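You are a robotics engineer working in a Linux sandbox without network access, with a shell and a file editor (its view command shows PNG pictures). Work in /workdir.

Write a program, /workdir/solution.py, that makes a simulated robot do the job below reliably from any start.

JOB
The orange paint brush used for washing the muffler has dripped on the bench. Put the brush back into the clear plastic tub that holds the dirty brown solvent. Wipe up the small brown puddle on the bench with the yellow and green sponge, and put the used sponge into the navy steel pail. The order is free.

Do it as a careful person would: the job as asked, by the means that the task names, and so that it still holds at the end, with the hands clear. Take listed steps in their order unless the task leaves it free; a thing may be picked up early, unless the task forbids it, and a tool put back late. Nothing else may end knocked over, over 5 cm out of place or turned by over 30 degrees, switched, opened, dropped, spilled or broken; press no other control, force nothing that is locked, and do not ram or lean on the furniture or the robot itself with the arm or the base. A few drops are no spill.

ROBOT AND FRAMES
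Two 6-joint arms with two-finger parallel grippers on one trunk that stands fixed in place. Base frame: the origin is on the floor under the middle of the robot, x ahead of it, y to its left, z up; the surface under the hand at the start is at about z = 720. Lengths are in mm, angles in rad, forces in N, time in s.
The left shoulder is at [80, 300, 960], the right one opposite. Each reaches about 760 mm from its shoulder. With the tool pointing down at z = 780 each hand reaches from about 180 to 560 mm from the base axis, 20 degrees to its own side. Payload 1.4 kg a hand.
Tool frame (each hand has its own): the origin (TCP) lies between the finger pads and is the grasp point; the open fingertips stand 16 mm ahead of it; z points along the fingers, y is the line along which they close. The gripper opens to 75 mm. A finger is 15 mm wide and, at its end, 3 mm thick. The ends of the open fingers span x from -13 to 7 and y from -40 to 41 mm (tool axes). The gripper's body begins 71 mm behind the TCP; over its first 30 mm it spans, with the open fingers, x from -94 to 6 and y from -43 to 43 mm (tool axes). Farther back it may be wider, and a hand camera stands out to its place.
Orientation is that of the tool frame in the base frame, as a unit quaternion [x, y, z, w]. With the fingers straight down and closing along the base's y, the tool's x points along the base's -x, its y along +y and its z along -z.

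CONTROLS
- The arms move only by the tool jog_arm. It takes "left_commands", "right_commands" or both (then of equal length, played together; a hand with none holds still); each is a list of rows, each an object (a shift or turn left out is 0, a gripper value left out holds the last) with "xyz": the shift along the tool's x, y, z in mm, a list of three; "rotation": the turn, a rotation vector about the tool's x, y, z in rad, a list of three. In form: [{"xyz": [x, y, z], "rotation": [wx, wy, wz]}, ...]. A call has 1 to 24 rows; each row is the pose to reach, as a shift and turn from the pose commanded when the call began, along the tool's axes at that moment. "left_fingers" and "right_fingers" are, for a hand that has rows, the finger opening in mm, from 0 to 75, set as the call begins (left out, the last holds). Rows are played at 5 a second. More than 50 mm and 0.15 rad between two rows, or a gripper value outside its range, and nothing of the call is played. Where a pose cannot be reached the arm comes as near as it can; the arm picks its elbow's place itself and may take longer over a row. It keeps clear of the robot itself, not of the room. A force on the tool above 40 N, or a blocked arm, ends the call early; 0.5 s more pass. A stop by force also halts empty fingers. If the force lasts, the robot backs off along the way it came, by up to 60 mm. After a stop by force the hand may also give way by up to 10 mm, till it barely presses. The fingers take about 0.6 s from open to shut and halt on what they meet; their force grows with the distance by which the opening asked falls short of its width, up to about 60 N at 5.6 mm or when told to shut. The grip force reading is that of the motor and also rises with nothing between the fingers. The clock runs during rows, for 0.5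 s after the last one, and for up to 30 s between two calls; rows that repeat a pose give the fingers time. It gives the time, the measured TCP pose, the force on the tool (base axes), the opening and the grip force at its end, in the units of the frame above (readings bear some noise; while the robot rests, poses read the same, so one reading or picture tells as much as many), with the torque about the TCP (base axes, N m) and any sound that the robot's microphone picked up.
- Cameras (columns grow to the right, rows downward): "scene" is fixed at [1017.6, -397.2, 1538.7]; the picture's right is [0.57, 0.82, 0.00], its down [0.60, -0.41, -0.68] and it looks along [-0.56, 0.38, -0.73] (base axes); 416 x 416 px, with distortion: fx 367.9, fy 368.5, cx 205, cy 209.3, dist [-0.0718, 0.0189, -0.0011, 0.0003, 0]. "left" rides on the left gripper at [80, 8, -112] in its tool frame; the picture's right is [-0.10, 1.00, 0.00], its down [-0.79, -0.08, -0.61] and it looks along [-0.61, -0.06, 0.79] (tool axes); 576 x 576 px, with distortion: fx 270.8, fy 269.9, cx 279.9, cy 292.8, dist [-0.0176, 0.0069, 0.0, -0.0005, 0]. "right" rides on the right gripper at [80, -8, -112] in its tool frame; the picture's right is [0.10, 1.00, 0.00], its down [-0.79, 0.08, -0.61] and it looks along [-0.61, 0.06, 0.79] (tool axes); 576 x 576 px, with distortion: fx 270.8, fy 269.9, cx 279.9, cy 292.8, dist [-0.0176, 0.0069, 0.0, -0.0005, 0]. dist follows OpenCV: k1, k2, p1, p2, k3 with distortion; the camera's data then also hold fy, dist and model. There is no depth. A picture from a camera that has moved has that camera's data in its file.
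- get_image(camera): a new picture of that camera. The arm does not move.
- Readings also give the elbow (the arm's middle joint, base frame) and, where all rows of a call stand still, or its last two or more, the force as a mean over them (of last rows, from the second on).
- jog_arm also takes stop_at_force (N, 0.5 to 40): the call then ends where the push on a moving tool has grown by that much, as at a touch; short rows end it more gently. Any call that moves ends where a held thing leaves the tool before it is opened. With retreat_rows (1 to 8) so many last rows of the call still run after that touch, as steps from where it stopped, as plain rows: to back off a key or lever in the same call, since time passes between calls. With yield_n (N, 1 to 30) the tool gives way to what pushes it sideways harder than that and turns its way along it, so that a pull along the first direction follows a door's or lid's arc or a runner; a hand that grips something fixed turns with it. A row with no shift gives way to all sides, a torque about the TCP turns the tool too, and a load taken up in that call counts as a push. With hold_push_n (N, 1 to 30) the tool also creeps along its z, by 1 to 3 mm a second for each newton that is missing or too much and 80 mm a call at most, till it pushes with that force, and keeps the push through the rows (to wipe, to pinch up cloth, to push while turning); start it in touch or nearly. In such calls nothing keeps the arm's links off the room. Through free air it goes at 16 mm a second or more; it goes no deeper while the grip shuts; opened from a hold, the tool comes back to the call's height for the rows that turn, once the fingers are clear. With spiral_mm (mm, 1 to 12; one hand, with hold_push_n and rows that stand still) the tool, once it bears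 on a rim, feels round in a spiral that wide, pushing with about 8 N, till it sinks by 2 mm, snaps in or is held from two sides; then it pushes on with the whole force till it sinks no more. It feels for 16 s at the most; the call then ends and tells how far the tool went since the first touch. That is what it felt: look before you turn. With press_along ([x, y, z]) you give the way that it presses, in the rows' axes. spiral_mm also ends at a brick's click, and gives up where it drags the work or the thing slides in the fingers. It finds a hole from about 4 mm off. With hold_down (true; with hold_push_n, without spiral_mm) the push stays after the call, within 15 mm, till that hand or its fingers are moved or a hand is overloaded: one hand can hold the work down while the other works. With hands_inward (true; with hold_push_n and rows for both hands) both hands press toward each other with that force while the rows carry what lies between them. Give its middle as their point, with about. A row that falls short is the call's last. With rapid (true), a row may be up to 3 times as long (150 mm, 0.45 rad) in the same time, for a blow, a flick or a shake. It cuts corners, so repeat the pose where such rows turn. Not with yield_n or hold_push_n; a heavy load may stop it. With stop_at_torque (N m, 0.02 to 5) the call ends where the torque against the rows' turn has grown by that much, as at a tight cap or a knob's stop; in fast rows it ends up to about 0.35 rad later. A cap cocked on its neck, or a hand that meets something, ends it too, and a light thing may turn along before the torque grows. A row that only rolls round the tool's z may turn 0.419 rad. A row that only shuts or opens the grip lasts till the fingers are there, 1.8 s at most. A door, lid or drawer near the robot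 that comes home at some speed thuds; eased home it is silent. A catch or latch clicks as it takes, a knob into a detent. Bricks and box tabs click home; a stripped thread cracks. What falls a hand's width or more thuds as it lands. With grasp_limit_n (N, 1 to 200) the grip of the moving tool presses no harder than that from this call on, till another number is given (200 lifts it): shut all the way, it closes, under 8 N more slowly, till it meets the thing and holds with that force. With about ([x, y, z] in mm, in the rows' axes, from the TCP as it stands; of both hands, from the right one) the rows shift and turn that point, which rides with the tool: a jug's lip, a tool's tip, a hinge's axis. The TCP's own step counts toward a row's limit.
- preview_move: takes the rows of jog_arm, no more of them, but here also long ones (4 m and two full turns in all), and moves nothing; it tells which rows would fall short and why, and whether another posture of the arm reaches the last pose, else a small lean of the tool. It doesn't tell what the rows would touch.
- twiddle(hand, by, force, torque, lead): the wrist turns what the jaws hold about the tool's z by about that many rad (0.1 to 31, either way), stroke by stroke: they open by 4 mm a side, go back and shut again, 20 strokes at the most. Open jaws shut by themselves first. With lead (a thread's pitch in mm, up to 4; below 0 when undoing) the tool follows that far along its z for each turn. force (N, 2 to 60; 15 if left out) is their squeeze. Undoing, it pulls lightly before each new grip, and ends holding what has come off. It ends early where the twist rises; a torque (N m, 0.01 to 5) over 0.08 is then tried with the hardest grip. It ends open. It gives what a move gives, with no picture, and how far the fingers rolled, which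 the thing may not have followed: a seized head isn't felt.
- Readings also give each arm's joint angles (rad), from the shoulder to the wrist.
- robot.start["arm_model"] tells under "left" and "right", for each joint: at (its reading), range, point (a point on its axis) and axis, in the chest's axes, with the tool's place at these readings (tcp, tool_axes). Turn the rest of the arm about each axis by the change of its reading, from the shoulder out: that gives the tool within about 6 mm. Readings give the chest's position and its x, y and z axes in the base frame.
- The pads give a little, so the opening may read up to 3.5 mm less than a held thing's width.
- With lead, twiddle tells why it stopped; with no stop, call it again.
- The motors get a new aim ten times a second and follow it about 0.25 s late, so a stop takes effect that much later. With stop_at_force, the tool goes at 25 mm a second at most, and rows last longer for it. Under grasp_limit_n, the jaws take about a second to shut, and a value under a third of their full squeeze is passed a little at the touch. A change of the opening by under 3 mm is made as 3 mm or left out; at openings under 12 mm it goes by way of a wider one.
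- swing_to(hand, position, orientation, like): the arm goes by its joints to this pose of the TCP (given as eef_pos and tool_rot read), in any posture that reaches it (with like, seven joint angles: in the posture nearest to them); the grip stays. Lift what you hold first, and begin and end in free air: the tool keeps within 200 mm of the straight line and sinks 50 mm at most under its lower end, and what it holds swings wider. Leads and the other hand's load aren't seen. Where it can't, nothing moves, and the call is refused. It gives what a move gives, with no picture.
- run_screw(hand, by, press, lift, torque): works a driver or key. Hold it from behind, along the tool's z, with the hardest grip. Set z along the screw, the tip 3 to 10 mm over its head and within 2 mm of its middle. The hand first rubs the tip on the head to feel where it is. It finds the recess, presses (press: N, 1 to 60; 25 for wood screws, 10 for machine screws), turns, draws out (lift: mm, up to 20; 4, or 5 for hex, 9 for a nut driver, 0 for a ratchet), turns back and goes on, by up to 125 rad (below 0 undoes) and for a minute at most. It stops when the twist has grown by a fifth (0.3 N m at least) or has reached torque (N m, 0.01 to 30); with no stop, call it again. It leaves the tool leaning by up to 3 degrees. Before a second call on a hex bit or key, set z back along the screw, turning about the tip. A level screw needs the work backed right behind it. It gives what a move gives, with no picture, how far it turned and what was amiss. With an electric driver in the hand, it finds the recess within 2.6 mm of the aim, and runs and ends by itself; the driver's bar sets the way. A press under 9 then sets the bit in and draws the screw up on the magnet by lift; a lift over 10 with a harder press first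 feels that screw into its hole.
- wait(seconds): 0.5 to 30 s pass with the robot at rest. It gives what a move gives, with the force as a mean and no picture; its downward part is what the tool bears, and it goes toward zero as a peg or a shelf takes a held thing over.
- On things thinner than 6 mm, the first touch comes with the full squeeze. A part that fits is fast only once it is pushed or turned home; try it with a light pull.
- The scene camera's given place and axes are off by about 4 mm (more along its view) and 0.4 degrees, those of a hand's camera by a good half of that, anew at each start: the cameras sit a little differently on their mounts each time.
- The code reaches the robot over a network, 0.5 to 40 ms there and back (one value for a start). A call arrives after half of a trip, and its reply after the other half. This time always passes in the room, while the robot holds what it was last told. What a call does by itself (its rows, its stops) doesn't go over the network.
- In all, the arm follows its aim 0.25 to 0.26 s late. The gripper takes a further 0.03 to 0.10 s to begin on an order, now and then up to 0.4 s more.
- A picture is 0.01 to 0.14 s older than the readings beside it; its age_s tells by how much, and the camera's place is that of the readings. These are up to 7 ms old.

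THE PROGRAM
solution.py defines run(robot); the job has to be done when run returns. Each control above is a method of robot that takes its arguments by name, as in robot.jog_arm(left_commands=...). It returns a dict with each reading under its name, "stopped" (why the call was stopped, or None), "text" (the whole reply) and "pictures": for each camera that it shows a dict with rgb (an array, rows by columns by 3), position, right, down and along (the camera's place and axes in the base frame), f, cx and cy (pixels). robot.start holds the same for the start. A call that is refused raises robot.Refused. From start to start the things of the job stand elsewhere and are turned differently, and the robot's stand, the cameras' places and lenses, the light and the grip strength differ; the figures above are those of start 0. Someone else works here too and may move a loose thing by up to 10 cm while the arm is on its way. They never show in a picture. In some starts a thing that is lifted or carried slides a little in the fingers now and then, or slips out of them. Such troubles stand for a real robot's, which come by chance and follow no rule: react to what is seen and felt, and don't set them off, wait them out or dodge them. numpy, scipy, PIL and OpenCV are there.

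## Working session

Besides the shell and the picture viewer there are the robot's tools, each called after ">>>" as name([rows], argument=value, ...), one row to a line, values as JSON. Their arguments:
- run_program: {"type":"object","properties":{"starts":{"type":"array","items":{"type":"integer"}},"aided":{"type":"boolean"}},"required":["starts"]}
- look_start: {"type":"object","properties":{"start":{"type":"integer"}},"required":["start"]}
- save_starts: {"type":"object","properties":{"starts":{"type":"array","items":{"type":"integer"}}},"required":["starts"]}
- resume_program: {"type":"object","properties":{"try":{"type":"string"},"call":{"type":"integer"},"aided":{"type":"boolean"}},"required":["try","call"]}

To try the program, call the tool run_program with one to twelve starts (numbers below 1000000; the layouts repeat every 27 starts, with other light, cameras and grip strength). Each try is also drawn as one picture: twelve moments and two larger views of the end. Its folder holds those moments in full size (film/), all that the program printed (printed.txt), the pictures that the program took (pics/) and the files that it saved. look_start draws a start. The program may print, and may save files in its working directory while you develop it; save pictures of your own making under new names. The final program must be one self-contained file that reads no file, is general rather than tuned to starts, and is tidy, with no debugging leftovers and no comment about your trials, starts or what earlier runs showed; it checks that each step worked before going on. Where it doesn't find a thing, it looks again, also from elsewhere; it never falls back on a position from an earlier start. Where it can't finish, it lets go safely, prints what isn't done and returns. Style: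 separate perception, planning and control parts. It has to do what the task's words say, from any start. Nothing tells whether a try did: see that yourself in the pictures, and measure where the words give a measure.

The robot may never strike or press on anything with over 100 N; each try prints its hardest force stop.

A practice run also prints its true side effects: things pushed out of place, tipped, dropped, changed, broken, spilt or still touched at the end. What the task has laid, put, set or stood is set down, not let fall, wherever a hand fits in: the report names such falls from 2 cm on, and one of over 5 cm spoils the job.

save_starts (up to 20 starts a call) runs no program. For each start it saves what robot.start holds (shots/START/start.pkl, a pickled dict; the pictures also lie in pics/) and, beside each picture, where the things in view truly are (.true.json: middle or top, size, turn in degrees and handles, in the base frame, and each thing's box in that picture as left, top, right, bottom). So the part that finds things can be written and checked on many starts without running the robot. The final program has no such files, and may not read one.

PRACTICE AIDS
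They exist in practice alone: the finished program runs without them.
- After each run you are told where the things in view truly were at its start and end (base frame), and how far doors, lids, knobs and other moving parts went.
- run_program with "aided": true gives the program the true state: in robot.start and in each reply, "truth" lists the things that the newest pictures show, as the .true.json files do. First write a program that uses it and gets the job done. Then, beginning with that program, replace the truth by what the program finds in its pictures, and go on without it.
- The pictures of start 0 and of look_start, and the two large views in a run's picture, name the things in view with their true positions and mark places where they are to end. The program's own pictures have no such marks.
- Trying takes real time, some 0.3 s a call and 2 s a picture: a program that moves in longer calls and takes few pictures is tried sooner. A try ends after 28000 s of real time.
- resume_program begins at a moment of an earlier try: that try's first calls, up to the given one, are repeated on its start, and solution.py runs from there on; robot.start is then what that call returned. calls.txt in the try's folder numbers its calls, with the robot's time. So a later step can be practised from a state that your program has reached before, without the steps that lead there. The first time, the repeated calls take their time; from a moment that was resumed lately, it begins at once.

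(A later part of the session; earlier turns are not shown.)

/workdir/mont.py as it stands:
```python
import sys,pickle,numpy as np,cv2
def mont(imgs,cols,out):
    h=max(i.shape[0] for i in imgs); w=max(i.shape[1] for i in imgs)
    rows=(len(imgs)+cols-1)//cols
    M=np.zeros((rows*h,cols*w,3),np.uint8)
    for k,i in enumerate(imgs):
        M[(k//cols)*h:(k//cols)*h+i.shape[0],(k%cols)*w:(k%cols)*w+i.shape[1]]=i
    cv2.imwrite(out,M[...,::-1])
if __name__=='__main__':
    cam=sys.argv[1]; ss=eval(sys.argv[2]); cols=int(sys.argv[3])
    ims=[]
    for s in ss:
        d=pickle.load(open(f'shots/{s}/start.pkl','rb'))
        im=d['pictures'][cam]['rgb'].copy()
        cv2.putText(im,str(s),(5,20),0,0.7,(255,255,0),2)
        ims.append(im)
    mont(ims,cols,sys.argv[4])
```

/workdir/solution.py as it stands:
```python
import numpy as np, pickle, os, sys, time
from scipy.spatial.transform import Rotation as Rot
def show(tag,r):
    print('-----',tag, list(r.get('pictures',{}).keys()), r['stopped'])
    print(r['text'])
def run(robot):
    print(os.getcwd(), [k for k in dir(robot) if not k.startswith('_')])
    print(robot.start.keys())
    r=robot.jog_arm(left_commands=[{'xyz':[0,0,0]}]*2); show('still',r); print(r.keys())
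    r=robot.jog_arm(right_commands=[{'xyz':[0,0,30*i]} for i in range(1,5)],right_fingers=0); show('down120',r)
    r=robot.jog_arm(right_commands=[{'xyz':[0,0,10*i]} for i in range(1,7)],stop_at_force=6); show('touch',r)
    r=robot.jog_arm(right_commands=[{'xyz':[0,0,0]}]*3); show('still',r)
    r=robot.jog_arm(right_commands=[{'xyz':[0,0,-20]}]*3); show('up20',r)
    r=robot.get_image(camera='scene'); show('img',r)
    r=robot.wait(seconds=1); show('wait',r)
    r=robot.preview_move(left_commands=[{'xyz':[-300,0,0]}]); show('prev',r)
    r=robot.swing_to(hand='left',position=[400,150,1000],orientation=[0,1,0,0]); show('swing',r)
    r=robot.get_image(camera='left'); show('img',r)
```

View /workdir/runs/004_start0/film.png

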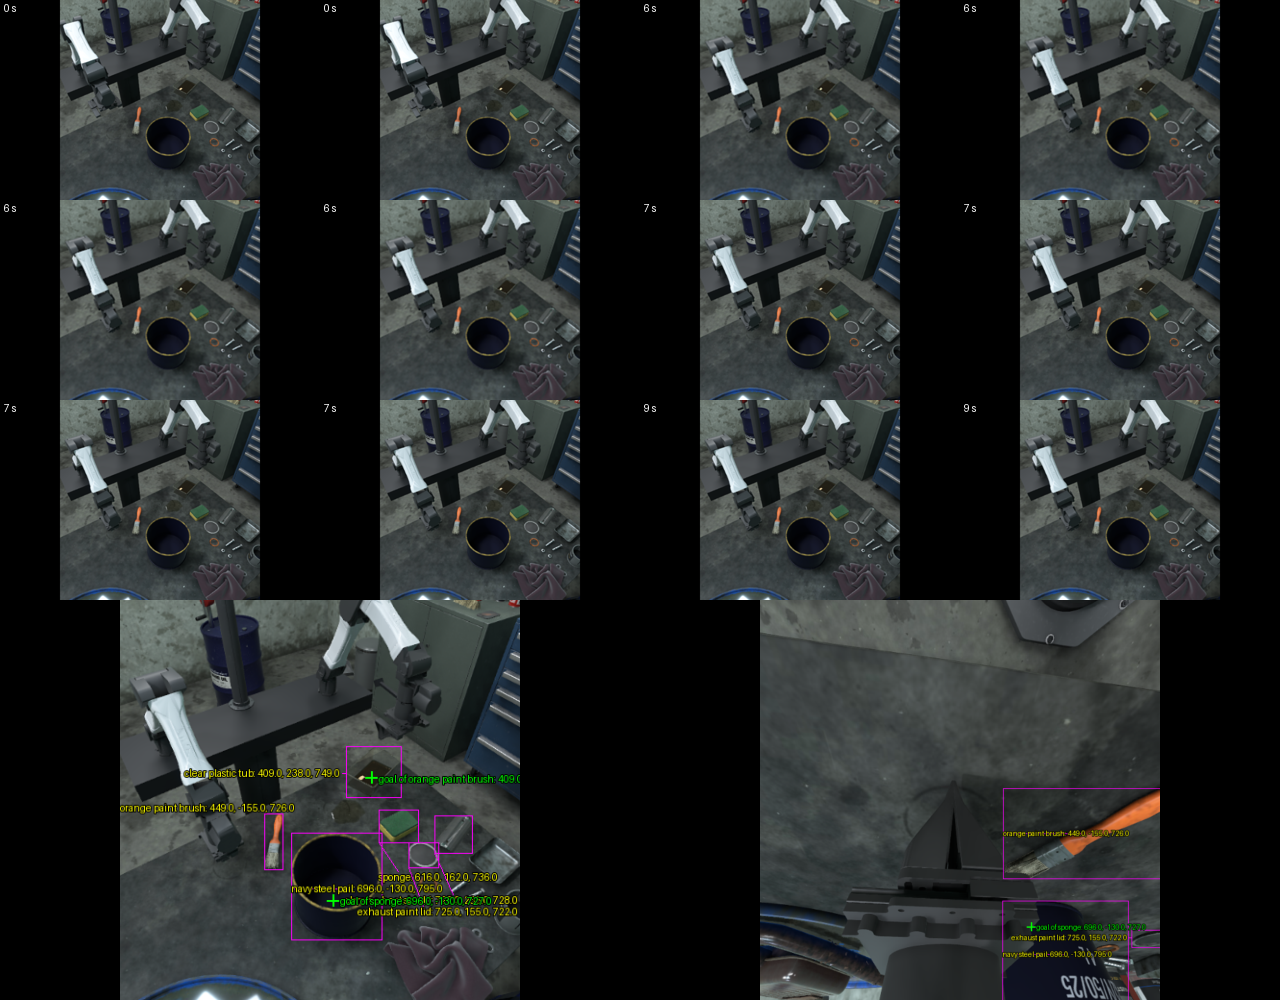

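```bash
cd /workdir; cat > dev/lib.py <<'E'
import numpy as np, pickle, cv2
from scipy.spatial.transform import Rotation as Rot
np.set_printoptions(precision=2,suppress=True,linewidth=200)
SIDE={'left':1,'right':-1}
LO=np.array([-2.5,-1.536,0.24,-1.536,-1.536,-2.059]); HI=np.array([2.5,2.059,3.054,1.536,1.536,2.059])
def rot(ax,a): return Rot.from_rotvec(np.eye(3)['xyz'.index(ax)]*a).as_matrix()
def pose(p,R):
    T=np.eye(4); T[:3,:3]=R; T[:3,3]=p; return T
DOWN=np.diag([-1.,1,-1])
def tool(p,yaw=0,tilt=0,head=None):
    head=yaw if head is None else head
    return pose(p,rot('z',head)@rot('y',-tilt)@rot('z',yaw-head)@DOWN)
def frames(hand,q):
    yaw,a,b,c,s,r=q
    Z=rot('z',yaw); sh=np.array([60,300*SIDE[hand],960.])+Z@[20,0,0]
    d=lambda t:Z@[np.sin(t),0,np.cos(t)]
    el=sh+264*d(a); wr=el+252.2*d(a+b-0.24); w=wr+73.9*d(a+b+c)
    R=Z@rot('y',a+b+c)@rot('x',-s)@rot('z',r)
    return sh,el,wr,w,pose(w+R@[44,0,166.5],R)
def fk(hand,q): return frames(hand,q)[-1]
def ik(hand,T,margin=0.03):
    R=T[:3,:3]; w=T[:3,3]-R@[44,0,166.5]-[60,300*SIDE[hand],960]
    yaw=np.arctan2(w[1],w[0]); L=rot('z',-yaw)@R; z=L[:,2]
    s=np.arcsin(np.clip(z[1],-1,1)); phi=np.arctan2(z[0],z[2])%(2*np.pi)
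    r=np.hypot(w[0],w[1])-20-73.9*np.sin(phi); h=w[2]-73.9*np.cos(phi)
    c=(r*r+h*h-264**2-252.2**2)/(2*264*252.2)
    if abs(c)>1: return None
    bend=np.arccos(c); a=np.arctan2(r,h)-np.arctan2(252.2*np.sin(bend),264+252.2*np.cos(bend))
    M=(rot('y',phi)@rot('x',-s)).T@L
    q=np.array([yaw,a,bend+0.24,phi-a-bend-0.24,s,np.arctan2(M[1,0],M[0,0])])
    return q if np.all(q>LO+margin) and np.all(q<HI-margin) else None
def read_pose(r,hand): return pose(r[hand+'_eef_pos'],Rot.from_quat(r[hand+'_tool_rot']).as_matrix())
def delta(A,B):
    D=np.linalg.inv(A)@B; return D[:3,3],Rot.from_matrix(D[:3,:3]).as_rotvec()
def lerp(A,B,t):
    _,w=delta(A,B); return pose(A[:3,3]*(1-t)+B[:3,3]*t,A[:3,:3]@Rot.from_rotvec(w*t).as_matrix())
class Arm:
    def __init__(s,robot,hand):
        s.robot=robot; s.hand=hand; s.r=robot.start; s.cmd=read_pose(s.r,hand)
    @property
    def T(s): return read_pose(s.r,s.hand)
    def play(s,poses,fingers=None,**kw):
        for i in range(0,len(poses),24):
            ch=poses[i:i+24]; rows=[]
            for P in ch:
                t,w=delta(s.cmd,P); rows.append({'xyz':t.tolist(),'rotation':w.tolist()})
            a={s.hand+'_commands':rows}
            if fingers is not None: a[s.hand+'_fingers']=float(fingers)
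            s.r=s.robot.jog_arm(**a,**kw)
            if s.r['stopped']:
                s.cmd=s.T; return False
            s.cmd=ch[-1]
        return True
    def line(s,B,step=30,turn=0.11,hold=1,**kw):
        A=s.cmd; t,w=delta(A,B); n=int(max(np.linalg.norm(t)/step,np.linalg.norm(w)/turn))+1
        return s.play([lerp(A,B,(i+1)/n) for i in range(n)]+[B]*hold,**kw)
    def joint(s,B,step=35,turn=0.12,**kw):
        a=ik(s.hand,s.cmd,-0.2); b=ik(s.hand,B,0)
        P=[s.cmd]; last=s.cmd; prev=last
        for u in np.linspace(0,1,300)[1:]:
            Q=fk(s.hand,a+(b-a)*u); t,w=delta(last,Q)
            if np.linalg.norm(t)>step or np.linalg.norm(w)>turn: P.append(prev); last=prev
            prev=Q
        return s.play(P[1:]+[B,B],**kw)
    def err(s):
        w=Rot.from_matrix(s.T[:3,:3]@s.cmd[:3,:3].T).as_rotvec()
        return s.T[:3,3]-s.cmd[:3,3],np.degrees(w)
    def tell(s,tag=''):
        r=s.r;h=s.hand
        print(tag,h,'t',r['time'],'pos',s.T[:3,3],'err',*s.err(),'F',r[h+'_wrist_force'],'w',r[h+'_width'],'g',r[h+'_grip_force'],(r['stopped'] or '')[:70], r.get('sound',''))
LOG=[]
def snap(robot,cam,arm=None,tag=''):
    r=robot.get_image(camera=cam); p=r['pictures'][cam]
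    LOG.append(dict(cam=cam,pic=p,reply=arm.r if arm else None,cmd=arm.cmd if arm else None,tag=tag,truth=r.get('truth')))
    pickle.dump(LOG,open('log.pkl','wb')); return p
def thing(r,name):
    t=r['truth']
    t=t['things'] if isinstance(t,dict) else t
    return [x for x in t if name in x['name']][0]
E
cat > dev/e1.py <<'E'
def run(robot):
    print(robot.start['truth'])
    pickle.dump(robot.start,open('start.pkl','wb'))
    rng=np.random.default_rng(5)
    for hand in ('left','right'):
        A=Arm(robot,hand); home=A.cmd; sg=SIDE[hand]; n=0
        while n<14:
            p=[rng.uniform(330,560),sg*rng.uniform(20,260),rng.uniform(900,960) if hand=='right' else rng.uniform(840,950)]
            if hand=='right': p[0]=min(p[0],480)
            if hand=='left': p[1]+=40
            head=np.arctan2(p[1]-300*sg,p[0]-60)
            T=tool(p,head+rng.uniform(-1.1,1.1),rng.uniform(-0.1,0.4),head+rng.uniform(-.5,.5))
            if ik(hand,T) is None: continue
            A.joint(T); A.tell(n); snap(robot,hand,A); n+=1
        A.joint(home); A.tell('home'); snap(robot,hand,A)
E
cat dev/lib.py dev/e1.py > solution.py
python3 -c "
import sys; sys.path.insert(0,'dev')
from lib import *
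d=pickle.load(open('shots/12/start.pkl','rb'))
for h in ('left','right'):
    T=read_pose(d,h); q=ik(h,T); print(q.round(3),d[h+'_joint angles']); print(abs(fk(h,q)-T).max())
"
```

```text
[ 0.01  0.46  1.62  1.08 -0.01  0.01] [-0.005, 0.463, 0.0, 1.618, 1.079, 1.564, -0.005]
2.2737367544323206e-13
[-0.01  0.47  1.63  1.04 -0.01 -0.01] [-0.005, 0.468, 0.0, 1.627, 1.042, 1.578, -0.005]
1.1368683772161603e-13
```

>>> run_program(starts=[0,3,9], aided=true)

```text
start 0: the program ran to its end; ended at 73 s after 60 calls; force stops 0; side effects: sponge was laid on the spill, not wiped over it; picture: runs/005_start0/film.png
truly, at the start (base frame, mm): orange paint brush middle [449.0, -155.0, 726.0], turned -38.0 degrees; clear plastic tub middle [409.0, 238.0, 749.0], turned 17.0 degrees; sponge middle [616.0, 162.0, 736.0]; navy steel pail middle [696.0, -130.0, 795.0], turned -110.0 degrees; chrome heat shield middle [725.0, 285.0, 728.0], turned -76.0 degrees; exhaust paint lid middle [725.0, 155.0, 722.0], turned -90.0 degrees
truly, at the end (base frame, mm): orange paint brush middle [449.0, -155.0, 726.0], turned -38.0 degrees; clear plastic tub middle [409.0, 238.0, 749.0], turned 17.0 degrees; sponge middle [616.0, 162.0, 736.0]; navy steel pail middle [696.0, -130.0, 795.0], turned -110.0 degrees; chrome heat shield middle [725.0, 285.0, 728.0], turned -76.0 degrees; exhaust paint lid middle [725.0, 155.0, 722.0], turned -90.0 degrees
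.0 g 0.1  
9 left t 26.4 pos [475.9 150.4 921.9] err [-0.24  0.04 -5.94] [0.03 0.84 0.39] F [5.3, -1.1, 0.5] w 75.0 g 0.1  
10 left t 30.4 pos [416.9 231.3 905.8] err [-0.61  0.12 -1.58] [ 0.01  0.5  -0.65] F [4.1, -2.0, 0.9] w 75.0 g 0.1  
11 left t 33.2 pos [439.5 289.  877.3] err [-0.78 -1.05  2.4 ] [ 0.28 -0.35  0.03] F [-6.5, -1.0, -0.1] w 75.0 g 0.1  
12 left t 34.9 pos [475.  284.  938.5] err [-0.23 -0.39 -3.1 ] [0.27 0.67 0.29] F [4.0, -1.4, 0.4] w 75.0 g 0.1  
13 left t 37.5 pos [518.5  98.  886.9] err [-0.85  0.26  2.34] [-0.56 -0.19  0.45] F [-4.2, 3.0, -0.6] w 75.0 g 0.0  
home left t 40.7 pos [399.7 297.4 880.7] err [ 2.3 -0.3 -3.8] [ 0.12  0.34 -0.8 ] F [5.0, 0.3, -0.5] w 75.0 g 0.0  
0 right t 42.5 pos [ 361.1 -145.9  912. ] err [-1.05  0.61 -3.49] [0.09 0.64 0.21] F [-2.0, -1.0, -0.8] w 75.0 g 0.1  
1 right t 44.0 pos [ 406.6 -243.9  954.5] err [-1.99 -1.15  1.12] [-0.56 -0.34  0.1 ] F [-4.7, -0.3, -2.0] w 75.0 g 0.1  
2 right t 45.8 pos [ 480.3 -102.   950. ] err [ 0.3  -1.05  2.38] [-0.05 -0.72  0.02] F [3.0, 0.7, 1.9] w 75.0 g 0.0  
3 right t 48.4 pos [ 445.4 -183.4  938.3] err [ 0.09  2.39 -3.54] [0.19 0.31 0.46] F [6.7, 0.6, 1.6] w 75.0 g 0.1  
4 right t 50.7 pos [380.5 -71.1 899.3] err [ 1.36 -2.33 -3.64] [-0.4   0.3  -0.62] F [-2.4, -0.3, -1.4] w 75.0 g 0.0  
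5 right t 53.1 pos [ 407.7 -108.4  918.5] err [-2.69 -0.46 -6.5 ] [-0.77  0.85 -0.21] F [1.5, 1.9, -1.3] w 75.0 g 0.0  
6 right t 54.5 pos [ 415.1 -188.   923. ] err [-1.31  1.63  2.5 ] [ 0.47 -0.19  0.01] F [-4.5, -1.6, -0.9] w 75.0 g 0.1  
7 right t 57.3 pos [ 442.9 -191.6  934. ] err [-3.27  2.48  1.9 ] [0.35 0.22 0.62] F [-3.4, -0.9, -1.1] w 75.0 g 0.0  
8 right t 60.4 pos [ 342.1 -148.3  926.1] err [ 2.21 -1.11 -2.53] [-0.5  -0.05 -0.42] F [4.6, 2.6, 0.1] w 75.0 g 0.0  
9 right t 62.8 pos [ 440.2 -163.   945.6] err [-2.65  0.52  1.83] [-0.1   0.07  0.53] F [-3.0, -0.8, -0.5] w 75.0 g 0.0  
10 right t 64.4 pos [ 480.7 -248.   923.4] err [0.7  1.28 5.76] [ 0.22 -0.51  0.59] F [-7.1, -2.0, -1.9] w 75.0 g 0.1  
11 right t 66.5 pos [334.7 -78.9 949.3] err [ 0.86  0.32 -2.38] [-0.03  0.51  0.31] F [3.9, 3.4, 0.7] w 75.0 g 0.1  
12 right t 68.7 pos [345.5 -68.8 941.6] err [ 0.42 -2.6   0.92] [-0.05 -0.2  -0.42] F [-3.2, -3.0, -1.7] w 75.0 g 0.2  
13 right t 71.1 pos [ 392.6 -135.7  953.2] err [-0.5   1.5  -2.15] [0.09 0.61 0.61] F [4.3, 2.7, 1.4] w 75.0 g 0.2  
home right t 73.1 pos [ 402.1 -301.7  888.1] err [ 4.7 -0.3  3.7] [-0.35 -1.26  0.23] F [-2.4, -0.7, 0.3] w 75.0 g 0.0

start 3: the program ran to its end; ended at 73 s after 60 calls; force stops 0; side effects: sponge was laid on the spill, not wiped over it; picture: runs/005_start3/film.png
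truly, at the start (base frame, mm): orange paint brush middle [471.0, -221.0, 726.0], turned -15.0 degrees; clear plastic tub middle [529.0, 255.0, 749.0], turned 58.0 degrees; sponge middle [657.0, 58.0, 736.0]; navy steel pail middle [746.0, -108.0, 795.0], turned -172.0 degrees; chrome heat shield middle [775.0, 235.0, 728.0], turned -76.0 degrees
truly, at the end (base frame, mm): orange paint brush middle [471.0, -221.0, 726.0], turned -15.0 degrees; clear plastic tub middle [529.0, 255.0, 749.0], turned 58.0 degrees; sponge middle [657.0, 58.0, 736.0]; navy steel pail middle [746.0, -108.0, 795.0], turned -172.0 degrees; chrome heat shield middle [775.0, 235.0, 728.0], turned -76.0 degrees
 g 0.1  
9 left t 26.5 pos [475.4 150.7 921.7] err [-0.74  0.34 -6.14] [0.02 0.84 0.55] F [4.7, -1.9, -0.2] w 74.9 g 0.1  
10 left t 30.4 pos [416.3 229.1 905.3] err [-1.21 -2.08 -2.08] [-0.2   0.67 -0.58] F [3.7, 0.2, 1.0] w 74.9 g 0.0  
11 left t 33.2 pos [439.7 289.5 877.9] err [-0.58 -0.55  3.  ] [ 0.16 -0.34 -0.08] F [-5.1, 0.7, -0.7] w 74.9 g 0.1  
12 left t 35.0 pos [474.9 283.3 938.4] err [-0.33 -1.09 -3.2 ] [0.2  0.66 0.03] F [4.3, 0.7, 1.2] w 74.9 g 0.0  
13 left t 37.5 pos [517.4  98.  887.8] err [-1.95  0.26  3.24] [-0.79 -0.29  0.41] F [-5.1, 3.0, -0.4] w 74.9 g 0.1  
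home left t 40.7 pos [398.2 300.2 882. ] err [ 0.5  0.7 -3.3] [ 0.12  0.46 -0.69] F [4.7, -0.6, 0.1] w 74.9 g 0.1  
0 right t 42.5 pos [ 361.8 -146.8  912.5] err [-0.35 -0.29 -2.99] [-0.19  0.81  0.19] F [2.2, 1.5, 0.6] w 74.9 g 0.0  
1 right t 44.1 pos [ 406.7 -243.5  954.5] err [-1.89 -0.75  1.12] [-0.2  -0.08 -0.33] F [-3.9, -0.7, -1.5] w 74.9 g 0.2  
2 right t 45.8 pos [ 480.2 -101.2  951.3] err [ 0.2  -0.25  3.68] [ 0.04 -0.48  0.04] F [-7.5, -2.8, -3.3] w 74.9 g 0.1  
3 right t 48.4 pos [ 446.5 -183.5  937. ] err [ 1.19  2.29 -4.84] [0.19 0.31 0.46] F [6.6, 0.6, 0.8] w 74.9 g 0.0  
4 right t 50.8 pos [379.8 -70.  898.8] err [ 0.66 -1.23 -4.14] [-0.54  0.86 -0.35] F [4.1, 2.0, -0.5] w 74.9 g 0.0  
5 right t 53.2 pos [ 407.1 -108.5  918.3] err [-3.29 -0.56 -6.7 ] [-0.72  1.25 -0.06] F [1.6, 1.5, -2.2] w 74.9 g 0.1  
6 right t 54.5 pos [ 414.1 -187.9  922.8] err [-2.31  1.73  2.3 ] [ 0.26 -0.05 -0.15] F [-6.0, -1.4, -2.6] w 74.9 g 0.0  
7 right t 57.3 pos [ 443.1 -193.1  934.1] err [-3.07  0.98  2.  ] [0.25 0.33 0.49] F [-10.2, -2.4, -2.3] w 74.9 g 0.1  
8 right t 60.5 pos [ 341.4 -147.9  926.2] err [ 1.51 -0.71 -2.43] [-0.28  0.24 -0.19] F [1.7, 0.9, -0.5] w 74.9 g 0.1  
9 right t 62.9 pos [ 439.5 -163.5  945.4] err [-3.35  0.02  1.63] [-0.07  0.42  0.79] F [-4.7, -1.3, -1.2] w 74.9 g 0.1  
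10 right t 64.4 pos [ 478.7 -247.8  921. ] err [-1.3   1.48  3.36] [ 0.11 -0.63  0.24] F [-6.9, -0.6, -2.0] w 74.9 g 0.0  
11 right t 66.6 pos [334.6 -79.3 949.5] err [ 0.76 -0.08 -2.18] [-0.14  0.62  0.3 ] F [7.2, 3.1, 1.4] w 74.9 g 0.0  
12 right t 68.8 pos [345.8 -68.3 941.6] err [ 0.72 -2.1   0.92] [ 0.11 -0.26 -0.63] F [-4.2, -4.0, -1.9] w 74.9 g 0.1  
13 right t 71.2 pos [ 392.6 -135.1  952.8] err [-0.5   2.1  -2.55] [-0.25  0.88  0.7 ] F [2.6, 2.1, 0.3] w 74.9 g 0.0  
home right t 73.1 pos [ 398.9 -299.7  887.3] err [2.  0.2 3. ] [-0.11 -1.03  0.  ] F [0.0, 1.2, 1.3] w 74.9 g 0.0

start 9: the program ran to its end; ended at 74 s after 60 calls; force stops 0; side effects: sponge was laid on the spill, not wiped over it; picture: runs/005_start9/film.png
truly, at the start (base frame, mm): orange paint brush middle [371.0, -296.0, 726.0], turned 116.0 degrees; clear plastic tub middle [406.0, 208.0, 749.0], turned 22.0 degrees; sponge middle [614.0, 64.0, 736.0]; navy steel pail middle [590.0, -191.0, 795.0], turned 63.0 degrees; chrome heat shield middle [725.0, 235.0, 728.0], turned -76.0 degrees; exhaust paint lid middle [725.0, 105.0, 722.0], turned -90.0 degrees
truly, at the end (base frame, mm): orange paint brush middle [371.0, -296.0, 726.0], turned 116.0 degrees; clear plastic tub middle [406.0, 208.0, 749.0], turned 22.0 degrees; sponge middle [614.0, 64.0, 736.0]; navy steel pail middle [590.0, -191.0, 795.0], turned 63.0 degrees; chrome heat shield middle [725.0, 235.0, 728.0], turned -76.0 degrees; exhaust paint lid middle [725.0, 105.0, 722.0], turned -90.0 degrees
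4.9 g 0.0  
9 left t 26.7 pos [476.  151.6 922.9] err [-0.14  1.24 -4.94] [-0.03  1.    0.7 ] F [5.9, -3.9, 0.8] w 74.9 g 0.1  
10 left t 30.7 pos [416.9 229.8 905.2] err [-0.61 -1.38 -2.18] [-0.06  0.59 -0.51] F [3.2, -1.8, 0.3] w 74.9 g 0.2  
11 left t 33.5 pos [439.7 289.2 876.8] err [-0.58 -0.85  1.9 ] [ 0.16 -0.34  0.04] F [-0.4, 0.3, 0.2] w 74.9 g 0.1  
12 left t 35.3 pos [474.7 284.4 938.9] err [-0.53  0.01 -2.7 ] [0.12 0.93 0.13] F [4.1, -0.8, 1.1] w 74.9 g 0.0  
13 left t 37.9 pos [519.   97.9 887.3] err [-0.35  0.16  2.74] [-0.87 -0.07  0.23] F [-5.5, 3.9, 0.2] w 74.9 g 0.2  
home left t 41.1 pos [399.  300.9 882.5] err [ 1.4  0.1 -2.9] [ 0.12  0.23 -0.34] F [1.7, -0.8, -0.8] w 74.9 g 0.1  
0 right t 42.9 pos [ 361.9 -147.1  913.2] err [-0.25 -0.59 -2.29] [0.09 0.64 0.21] F [0.8, 0.7, -1.1] w 74.9 g 0.0  
1 right t 44.5 pos [ 407.2 -243.4  954. ] err [-1.39 -0.65  0.62] [-0.32 -0.33 -0.  ] F [-4.0, -0.1, -0.5] w 74.9 g 0.0  
2 right t 46.3 pos [ 479.2 -102.8  950.1] err [-0.8  -1.85  2.48] [-0.23 -0.29  0.26] F [-6.6, -2.9, -2.2] w 74.9 g 0.2  
3 right t 48.9 pos [ 445.7 -184.2  937.1] err [ 0.39  1.59 -4.74] [0.19 0.31 0.46] F [6.3, 0.8, 0.6] w 74.9 g 0.0  
4 right t 51.3 pos [380.1 -70.3 899.1] err [ 0.96 -1.53 -3.84] [-0.4   0.54 -0.72] F [3.4, 1.8, 0.4] w 74.9 g 0.1  
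5 right t 53.7 pos [ 407.6 -109.5  917.8] err [-2.79 -1.56 -7.2 ] [-0.75  1.38 -0.3 ] F [1.0, 0.2, -1.2] w 74.9 g 0.1  
6 right t 55.1 pos [ 416.  -188.3  921.5] err [-0.41  1.33  1.  ] [ 0.21 -0.2  -0.05] F [-3.6, -1.3, -1.3] w 74.9 g 0.0  
7 right t 57.9 pos [ 443.5 -192.8  932.7] err [-2.67  1.28  0.6 ] [0.14 0.23 0.37] F [-1.9, 0.3, -0.6] w 74.9 g 0.0  
8 right t 61.1 pos [ 341.5 -147.4  926.1] err [ 1.61 -0.21 -2.53] [-0.18 -0.11 -0.43] F [3.9, 1.8, 1.1] w 74.9 g 0.0  
9 right t 63.5 pos [ 441.2 -162.6  946.1] err [-1.65  0.92  2.33] [-0.1   0.07  0.53] F [-4.7, -1.3, -1.4] w 74.9 g 0.1  
10 right t 65.1 pos [ 479.8 -247.9  920. ] err [-0.2   1.38  2.36] [ 0.33 -0.28  0.59] F [-0.5, 0.3, 0.1] w 74.9 g 0.0  
11 right t 67.3 pos [335.3 -80.  950. ] err [ 1.46 -0.78 -1.68] [-0.02  0.62  0.31] F [3.2, 2.1, -0.8] w 74.9 g 0.0  
12 right t 69.5 pos [344.8 -67.4 942.3] err [-0.28 -1.2   1.62] [ 0.04 -0.41 -0.64] F [-3.7, -4.2, -1.4] w 74.9 g 0.0  
13 right t 71.9 pos [ 392.8 -135.9  951.9] err [-0.3   1.3  -3.45] [-0.13  0.87  0.72] F [2.8, 1.6, 0.8] w 74.9 g 0.1  
home right t 73.9 pos [ 400.2 -299.1  888.5] err [2.7 0.  3.9] [-0.11 -1.03 -0.34] F [-0.4, 0.4, 0.3] w 74.9 g 0.1
```

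```bash
cd /workdir; head -c 600 runs/005_start0/printed.txt; python3 -c "
import pickle,sys
from mont import mont
L=pickle.load(open('runs/005_start3/log.pkl','rb'))
mont([l['pic']['rgb'] for l in L[0:6]],3,'v/a.png')
"
```

```text
[{'name': 'orange paint brush', 'centre': [449.0, -155.0, 726.0], 'size': [187.0, 28.0, 12.0], 'yaw': -38.0, 'tilt': 0, 'foot_top_z': [720.0, 733.0]}, {'name': 'clear plastic tub', 'centre': [409.0, 238.0, 749.0], 'size': [106.0, 169.0, 58.0], 'yaw': 17.0, 'tilt': 0, 'foot_top_z': [720.0, 778.0]}, {'name': 'sponge', 'centre': [616.0, 162.0, 736.0], 'corners': [[648.0, 205.0, 737.0], [588.0, 208.0, 723.0], [584.0, 119.0, 723.0], [644.0, 116.0, 723.0]], 'top_z': 752.0}, {'name': 'navy steel pail', 'centre': [696.0, -130.0, 795.0], 'size': [190.0, 190.0, 150.0], 'yaw': -110.0, 'tilt': 0, 'foot_to
```

View /workdir/v/a.png

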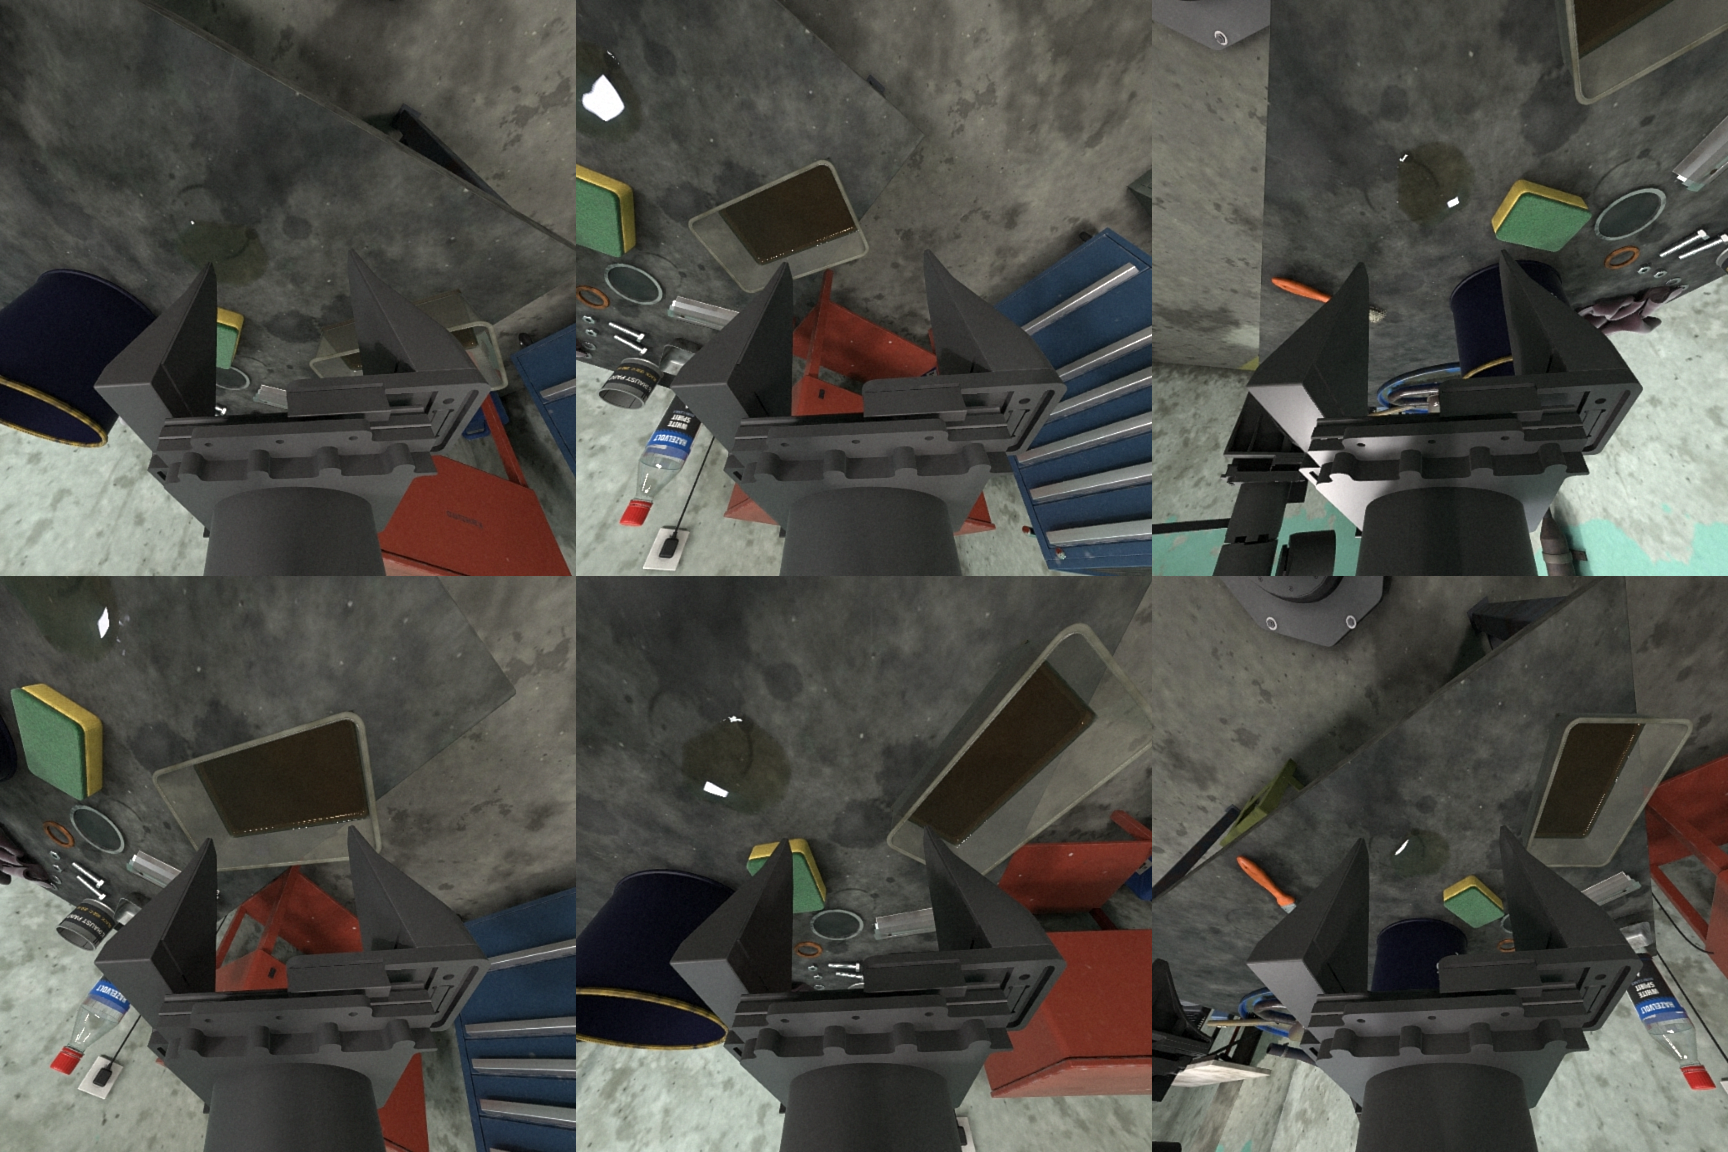

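```bash
cd /workdir; cat > dev/cam.py <<'E'
import numpy as np,cv2
from scipy.spatial.transform import Rotation as Rot
class Cam:
    def __init__(s,p):
        s.p=p; s.rgb=p['rgb']; s.c=np.array(p['position'],float)
        u,_,v=np.linalg.svd(np.array([p['right'],p['down'],p['along']]).T); s.R=u@v
        s.K=np.array([[p['f'],0,p['cx']],[0,p['fy'],p['cy']],[0,0,1]]); s.dist=np.array(p['dist'],float)
    def proj(s,P):
        q=(P-s.c)@s.R; z=np.maximum(q[...,2],1e-3); x=np.clip(q[...,0]/z,-3,3); y=np.clip(q[...,1]/z,-3,3)
        k1,k2,p1,p2,k3=s.dist; r=x*x+y*y; f=1+k1*r+k2*r*r
        return np.stack([s.K[0,0]*(x*f+2*p1*x*y+p2*(r+2*x*x))+s.K[0,2],s.K[1,1]*(y*f+p1*(r+2*y*y)+2*p2*x*y)+s.K[1,2]],-1)
    def norm(s,uv):
        n=cv2.undistortPoints(np.array(uv,float).reshape(-1,1,2),s.K,s.dist).reshape(-1,2); return np.c_[n,np.ones(len(n))]
    def hit(s,uv,z):
        d=s.norm(uv)@s.R.T; return s.c+d*((z-s.c[2])/d[:,2:])
    def top(s,box,z=720,res=1,img=None):
        X,Y=np.meshgrid(np.arange(box[0],box[1],res),np.arange(box[2],box[3],res))
        uv=s.proj(np.stack([X,Y,0*X+z],-1)).astype(np.float32)
        return cv2.remap(s.rgb if img is None else img,uv[...,0],uv[...,1],cv2.INTER_LINEAR)
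def handmask():
    m=np.full((576,576),255,np.uint8)
    cv2.fillPoly(m,[np.array([[0,576],[0,400],[50,385],[205,235],[235,245],[235,370],[335,370],[335,240],[365,235],[530,385],[576,400],[576,576]])],0)
    return m
E
cat > dev/ba.py <<'E'
import sys,pickle; sys.path.insert(0,'dev')
from lib import *; from cam import *
from scipy.optimize import least_squares
from scipy.sparse import lil_matrix
run=sys.argv[1]
L=pickle.load(open(run+'/log.pkl','rb')); st=pickle.load(open(run+'/start.pkl','rb'))
L=[l for l in L if l['cam']!='scene']
L=[dict(cam='scene',pic=st['pictures']['scene'])]+L
C=[Cam(l['pic']) for l in L]
box=(200,850,-550,400)
sift=cv2.SIFT_create(1500,contrastThreshold=0.02)
F=[]
for l,c in zip(L,C):
    g=cv2.cvtColor(c.rgb,cv2.COLOR_RGB2GRAY).astype(np.float32)
    m=np.full(g.shape,255,np.uint8) if l['cam']=='scene' else handmask()
    t=np.log(c.top(box,res=1,img=g)+8); M=cv2.erode(c.top(box,res=1,img=m),np.ones((9,9)))==255
    t=cv2.GaussianBlur(t,(0,0),1.0); Mf=M.astype(np.float32)
    t=(t-cv2.GaussianBlur(t*Mf,(0,0),15)/(cv2.GaussianBlur(Mf,(0,0),15)+1e-6))*Mf
    im=np.clip(128+t*500,0,255).astype(np.uint8)
    k=sift.detect(im,M.astype(np.uint8)); 
    seen={}
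    for x in k: x.angle=0; seen[(round(x.pt[0],1),round(x.pt[1],1))]=x
    k,d=sift.compute(im,list(seen.values()))
    P=np.array([[x.pt[0]+box[0],x.pt[1]+box[2],720] for x in k]); F.append((P,d,c.norm(c.proj(P))))
M=[]
for i in range(len(L)):
    for j in range(i):
        D=np.sqrt(np.maximum((F[i][1]**2).sum(1)[:,None]+(F[j][1]**2).sum(1)[None]-2*F[i][1]@F[j][1].T,0))
        G=np.linalg.norm(F[i][0][:,None,:2]-F[j][0][None,:,:2],axis=2); D[G>80]=1e4
        o=np.argsort(D,1)[:,:2]; a=np.arange(len(D)); ok=(D[a,o[:,0]]<0.8*D[a,o[:,1]])&(D[a,o[:,0]]<330)
        a=a[ok]; b=o[ok,0]
        if len(a)<12: continue
        H,inl=cv2.findHomography(F[i][0][a,:2],F[j][0][b,:2],cv2.RANSAC,2.0)
        if H is None or inl.sum()<12: continue
        inl=inl[:,0]>0; M.append((i,j,a[inl][:60*100:max(1,inl.sum()//40)],b[inl][:60*100:max(1,inl.sum()//40)]))
print(len(M),'pairs; scene pairs',sum(j==0 for i,j,a,b in M))
def gp(x,i,idx):
    R=Rot.from_rotvec(np.radians(x[i,:3])).as_matrix()@C[i].R; c=C[i].c+x[i,3:]; d=F[i][2][idx]@R.T
    return (c+d*((720-c[2])/d[:,2:]))[:,:2]
def res(x):
    x=x.reshape(-1,6); r=[(gp(x,i,a)-gp(x,j,b)).ravel() for i,j,a,b in M]
    w=np.tile([.2,.2,.2,.1,.1,.1],(len(x),1)); w[0]=[30,30,30,3,3,3]
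    return np.concatenate(r+[(x*w).ravel()])
n=len(res(np.zeros(6*len(L)))); S=lil_matrix((n,6*len(L))); k=0
for i,j,a,b in M:
    S[k:k+2*len(a),6*i:6*i+6]=1; S[k:k+2*len(a),6*j:6*j+6]=1; k+=2*len(a)
for i in range(6*len(L)): S[k+i,i]=1
x=np.zeros(6*len(L)); S=S.tocsc()
for it in range(12):
    r=res(x); J=np.zeros((n,len(x)))
    for i in range(len(x)):
        pass
    k=0; X=x.reshape(-1,6)
    for i,j,a,b in M:
        for v,idx,sg in ((i,a,1),(j,b,-1)):
            g=gp(X,v,idx)
            for q in range(6):
                Y=X.copy(); Y[v,q]+=1e-3; J[k:k+2*len(a),6*v+q]=sg*(gp(Y,v,idx)-g).ravel()/1e-3
        k+=2*len(a)
    w=np.tile([.2,.2,.2,.1,.1,.1],(len(X),1)); w[0]=[30,30,30,3,3,3]; J[k:]=np.diag(w.ravel())
    W=1/(1+(r/(max(1.0,30/2**it)))**2); W[k:]=1
    x=x-np.linalg.solve(J.T@(J*W[:,None]),J.T@(W*r))
x=x.reshape(-1,6); print('median',np.median(abs(r)),'scene',x[0])
out=[]
for i,l in enumerate(L[1:],1):
    T=read_pose(l['reply'],l['cam']); R=Rot.from_rotvec(np.radians(x[i,:3])).as_matrix()
    Tt=pose(R@(T[:3,3]-C[i].c)+C[i].c+x[i,3:],R@T[:3,:3]); q=ik(l['cam'],T,-.3); qt=ik(l['cam'],Tt,-.3)
    cnt=sum(len(a) for u,v,a,b in M if i in(u,v))
    print(l['cam'][0],cnt,'q',q,'drot',x[i,:3].round(1),'dtcp',(Tt[:3,3]-T[:3,3]).round(0),'dq',np.degrees(qt-q).round(1))
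    out.append((l['cam'],T,Tt,cnt,l['reply']))
pickle.dump(out,open(run+'/ba.pkl','wb'))
E
time python3 dev/ba.py runs/005_start9
```

```text
437 pairs; scene pairs 30
median 0.31787817891620307 scene [ 0.1  -0.07 -0.01 -0.16  0.04 -0.8 ]
l 1523 q [-0.44  0.59  1.61  0.73 -0.08 -0.99] drot [ 0.4 -0.3  2.2] dtcp [ 9.  5. -0.] dq [ 0.9  0.8 -1.3  0.4  0.8 -1.2]
l 913 q [ 0.06  0.44  1.47  1.15 -0.01 -0.68] drot [ 0.2 -0.4  2. ] dtcp [8. 4. 1.] dq [ 0.6  1.2 -2.   0.4  0.3 -1.4]
l 1445 q [-0.47  0.7   1.17  0.96 -0.14  0.49] drot [ 0.  -0.1  2.2] dtcp [7. 0. 1.] dq [ 0.3  1.4 -2.6  0.8  0.6 -1.8]
l 1058 q [ 0.07  0.55  1.63  0.7  -0.19 -0.75] drot [-0.1  0.1  1.9] dtcp [8. 4. 1.] dq [ 0.5  1.3 -2.2  0.7  0.3 -1.4]
l 1437 q [-0.32  1.    0.81  1.21  0.03 -0.42] drot [ 0.1 -0.5  2.2] dtcp [10.  3.  0.] dq [ 0.6  2.6 -4.9  2.   0.5 -1.5]
l 1447 q [-0.44  0.4   1.54  1.06 -0.04 -0.  ] drot [ 0.2 -0.5  2.3] dtcp [8. 1. 0.] dq [ 0.6  1.1 -1.7  0.2  0.6 -1.6]
l 847 q [ 0.02  0.2   2.14  0.73  0.02 -0.67] drot [ 0.1 -0.6  1.9] dtcp [8. 5. 0.] dq [ 0.9  0.9 -1.3 -0.2  0.2 -1. ]
l 1543 q [-0.13  0.28  1.82  0.78  0.06  0.49] drot [-0.5 -0.6  2.2] dtcp [8. 1. 2.] dq [ 0.5  1.2 -1.9  0.2  0.1 -1.7]
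l 1419 q [-0.26  1.02  0.75  1.4  -0.   -0.28] drot [ 0.5 -0.8  2.2] dtcp [10.  3. -0.] dq [ 0.6  3.  -5.8  2.2  0.7 -1.6]
l 1460 q [-0.41  0.79  0.94  1.33  0.03  0.6 ] drot [ 0.1 -0.5  2.2] dtcp [ 7. -0.  0.] dq [ 0.3  2.1 -3.7  1.3  0.4 -1.9]
l 1131 q [-0.13  0.15  1.99  0.62  0.06 -0.89] drot [-0.4 -0.4  1.8] dtcp [7. 4. 2.] dq [ 0.9  0.7 -1.2  0.1  0.  -1. ]
l 1343 q [-0.05  0.73  1.25  1.25  0.01  0.19] drot [ 0.5 -0.8  1.9] dtcp [10.  1. -0.] dq [ 0.2  1.8 -3.2  0.7  0.4 -1.7]
l 1417 q [-0.03  0.38  1.54  0.87 -0.12  0.37] drot [-0.5 -0.1  1.9] dtcp [8. 1. 2.] dq [ 0.2  1.5 -2.5  0.7  0.2 -1.8]
l 1453 q [-0.52  0.78  1.15  0.91  0.13  0.84] drot [-0.5 -0.4  2. ] dtcp [ 6. -1.  0.] dq [ 0.2  1.5 -2.6  0.8  0.3 -1.8]
l 1088 q [ 0.    0.48  1.62  1.04 -0.    0.01] drot [ 0.4 -0.6  1.9] dtcp [9. 2. 0.] dq [ 0.4  1.4 -2.3  0.3  0.4 -1.5]
r 1080 q [ 0.5   0.3   1.73  0.96 -0.06  0.04] drot [0.5 0.1 1.5] dtcp [ 2.  0. -1.] dq [-0.2  0.1 -0.  -0.4  0.7 -1.6]
r 1246 q [0.15 0.36 1.49 1.16 0.02 0.03] drot [ 0.7 -0.5  1.6] dtcp [2. 2. 1.] dq [ 0.  -0.  -0.1 -0.4  0.8 -1.4]
r 1399 q [0.4  0.82 0.78 1.35 0.05 0.18] drot [ 0.4 -0.3  1.5] dtcp [ 3. -0.  0.] dq [-0.2  0.8 -1.4  0.3  0.6 -1.7]
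r 1361 q [0.19 0.71 1.04 1.47 0.02 0.98] drot [ 1.  -0.6  1.5] dtcp [5. 3. 1.] dq [ 0.1  1.2 -2.2  0.2  0.8 -1.4]
r 1264 q [0.53 0.49 1.54 0.95 0.09 0.54] drot [ 0.3 -0.3  1.4] dtcp [ 3. -0. -0.] dq [-0.2  0.5 -0.6 -0.1  0.4 -1.6]
r 1407 q [ 0.49  0.43  1.53  0.94  0.12 -0.39] drot [ 0.3 -0.2  1.8] dtcp [ 1. -0. -1.] dq [-0.2  0.1  0.1 -0.3  0.6 -1.9]
r 1071 q [ 0.37  0.52  1.39  1.21  0.01 -0.64] drot [ 0.9 -0.1  1.6] dtcp [2. 1. 0.] dq [-0.2 -0.  -0.2 -0.2  0.9 -1.8]
r 1329 q [ 0.26  0.54  1.31  1.16 -0.06  0.38] drot [ 0.7 -0.2  1.7] dtcp [2. 3. 0.] dq [ 0.1  0.3 -0.5 -0.3  0.8 -1.5]
r 987 q [ 0.58  0.42  1.55  1.26 -0.   -0.64] drot [0.9 0.  1.1] dtcp [ 3. -0. -1.] dq [-0.5 -0.  -0.  -0.4  0.6 -1.7]
r 1156 q [ 0.35  0.53  1.27  1.16 -0.   -0.05] drot [ 0.5 -0.1  1.7] dtcp [2. 2. 0.] dq [ 0.   0.2 -0.5 -0.1  0.7 -1.6]
r 1310 q [ 0.12  0.79  0.96  1.36 -0.01  0.11] drot [ 1.  -0.4  1.6] dtcp [3. 2. 1.] dq [-0.   0.6 -1.2  0.2  1.  -1.5]
r 1227 q [ 0.61  0.23  1.68  1.   -0.04  0.67] drot [ 0.1 -0.1  1.6] dtcp [ 2.  2. -0.] dq [-0.   0.5 -0.5 -0.2  0.4 -1.5]
r 1349 q [ 0.69  0.37  1.51  1.07 -0.01  0.01] drot [ 0.2 -0.   1.4] dtcp [ 2. -0. -1.] dq [-0.2  0.1  0.1 -0.4  0.4 -1.5]
r 1392 q [ 0.41  0.29  1.59  1.01 -0.05  0.6 ] drot [ 0.3 -0.3  1.8] dtcp [ 1.  3. -0.] dq [ 0.3  0.3 -0.3 -0.4  0.5 -1.5]
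r 1255 q [ 0.01  0.46  1.62  1.04 -0.01  0.  ] drot [ 1.  -0.7  1.5] dtcp [3. 2. 1.] dq [ 0.1  0.  -0.3 -0.4  1.  -1.4]
real	0m30.617s
user	0m53.972s
sys	0m0.866s
```

```bash
cd /workdir; export OMP_NUM_THREADS=1; (python3 dev/ba.py runs/005_start0 | head -2 &  python3 dev/ba.py runs/005_start3 > /tmp/o3; wait) 2>&1 | head -2; python3 dev/ba.py runs/005_start0 >/tmp/o0;  cat > dev/bafit.py <<'E'
import sys,pickle; sys.path.insert(0,'dev')
from lib import *
from scipy.optimize import least_squares
for run in sys.argv[1:]:
    O=pickle.load(open(run+'/ba.pkl','rb'))
    def model(x,h,T,mode):
        k=0 if h=='left' else 1; g=x[:3]; a=x[3+13*k:3+13*k+13]
        q=ik(h,T,-.3)
        if mode>=1: q=q+np.radians(a[6:12])
        if mode==2: a=np.r_[np.zeros(3),a[3:]]
        return pose([g[0],g[1],0],rot('z',np.radians(g[2])))@fk(h,q)@pose(a[3:6],Rot.from_rotvec(np.radians(a[:3])).as_matrix())
    for mode in (0,1,2):
        def res(x):
            r=[]
            for h,T,Tt,c,_ in O:
                t,w=delta(model(x,h,T,mode),Tt); r+=[t,np.degrees(w)*4]
            return np.r_[np.concatenate(r),x*0.1,x[2]*1]
        o=least_squares(res,np.zeros(29)); r=o.fun[:6*len(O)].reshape(-1,6)
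        print(run,mode,'rms mm',r[:,:3].std(0),'deg',r[:,3:].std(0)/4,'gauge',o.x[:3]); print('   L',o.x[3:9],o.x[9:15]); print('   R',o.x[16:22],o.x[22:28])
E
python3 dev/bafit.py runs/005_start0 runs/005_start3 runs/005_start9
```

```text
439 pairs; scene pairs 29
median 0.3959046690330297 scene [ 0.03 -0.13  0.01 -0.05 -0.05 -1.16]
runs/005_start0 0 rms mm [1.16 1.57 1.11] deg [0.48 0.97 0.14] gauge [2.99 1.77 0.21]
   L [-2.09  0.64  1.98  1.42  0.08 -0.87] [-0.  0.  0. -0. -0. -0.]
   R [ 0.49  0.71 -0.93  4.66  0.05  0.88] [0. 0. 0. 0. 0. 0.]
runs/005_start0 1 rms mm [0.79 1.   0.53] deg [0.22 0.19 0.13] gauge [ 7.86  3.39 -0.18]
   L [ 0.07 -0.03  0.85  1.64 -1.25 -4.45] [-0.87 -0.15  1.04  0.18  2.63 -0.11]
   R [-0.09  0.08 -0.45  2.61  0.3  -2.08] [ 0.67 -0.3   1.22 -0.15 -0.59 -0.21]
runs/005_start0 2 rms mm [0.79 0.99 0.53] deg [0.22 0.2  0.13] gauge [ 7.88  3.35 -0.16]
   L [ 0.   -0.    0.    1.61 -1.93 -4.4 ] [-0.86 -0.16  1.04  0.15  2.57  0.77]
   R [ 0.   -0.    0.    2.58  0.65 -2.08] [ 0.63 -0.27  1.18 -0.08 -0.5  -0.68]
runs/005_start3 0 rms mm [2.24 1.86 0.94] deg [0.81 0.59 0.15] gauge [10.52 -4.86  0.51]
   L [-1.23  1.05  1.42  1.22 -1.31  1.28] [-0. -0.  0.  0. -0. -0.]
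   R [ 0.53 -1.69 -0.77  1.41  2.02  3.05] [0. 0. 0. 0. 0. 0.]
runs/005_start3 1 rms mm [1.27 1.47 0.48] deg [0.2  0.17 0.13] gauge [12.31 -5.32 -0.73]
   L [-0.12 -0.19  0.72  0.75 -0.87 -3.96] [0.59 0.01 1.21 0.39 1.24 0.06]
   R [-0.05 -0.09  0.42  2.15 -0.92  0.22] [ 2.17 -0.1   0.68 -2.26 -0.99 -0.29]
runs/005_start3 2 rms mm [1.3  1.51 0.48] deg [0.19 0.16 0.13] gauge [12.1  -5.31 -0.72]
   L [-0.    0.    0.    0.87 -1.48 -4.07] [ 0.54 -0.03  1.29  0.21  1.36  0.75]
   R [-0.   -0.    0.    2.19 -1.28  0.27] [ 2.14 -0.15  0.73 -2.35 -0.95  0.11]
runs/005_start9 0 rms mm [0.88 0.83 0.53] deg [0.26 0.28 0.14] gauge [ 5.1   1.87 -0.01]
   L [-0.34 -0.46 -2.04 -3.79  0.39 -0.36] [-0. -0.  0. -0. -0. -0.]
   R [-0.67 -0.29 -1.51  2.76  0.44 -0.41] [0. 0. 0. 0. 0. 0.]
runs/005_start9 1 rms mm [0.62 0.66 0.49] deg [0.2  0.15 0.14] gauge [ 4.91  1.85 -0.  ]
   L [-0.03 -0.17 -1.06 -3.21  0.1  -2.09] [-0.01  0.02  0.36 -0.67  0.41 -0.98]
   R [-0.14 -0.12 -1.37  1.65  1.19 -3.73] [-0.33 -0.36  1.34 -1.23  0.61 -0.45]
runs/005_start9 2 rms mm [0.64 0.68 0.5 ] deg [0.2  0.16 0.14] gauge [4.68 1.83 0.01]
   L [-0.   -0.   -0.   -3.12  0.83 -2.12] [-0.03 -0.02  0.42 -0.83  0.46 -2.05]
   R [-0.    0.   -0.    1.69  2.24 -3.63] [-0.39 -0.43  1.41 -1.35  0.72 -1.87]
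```

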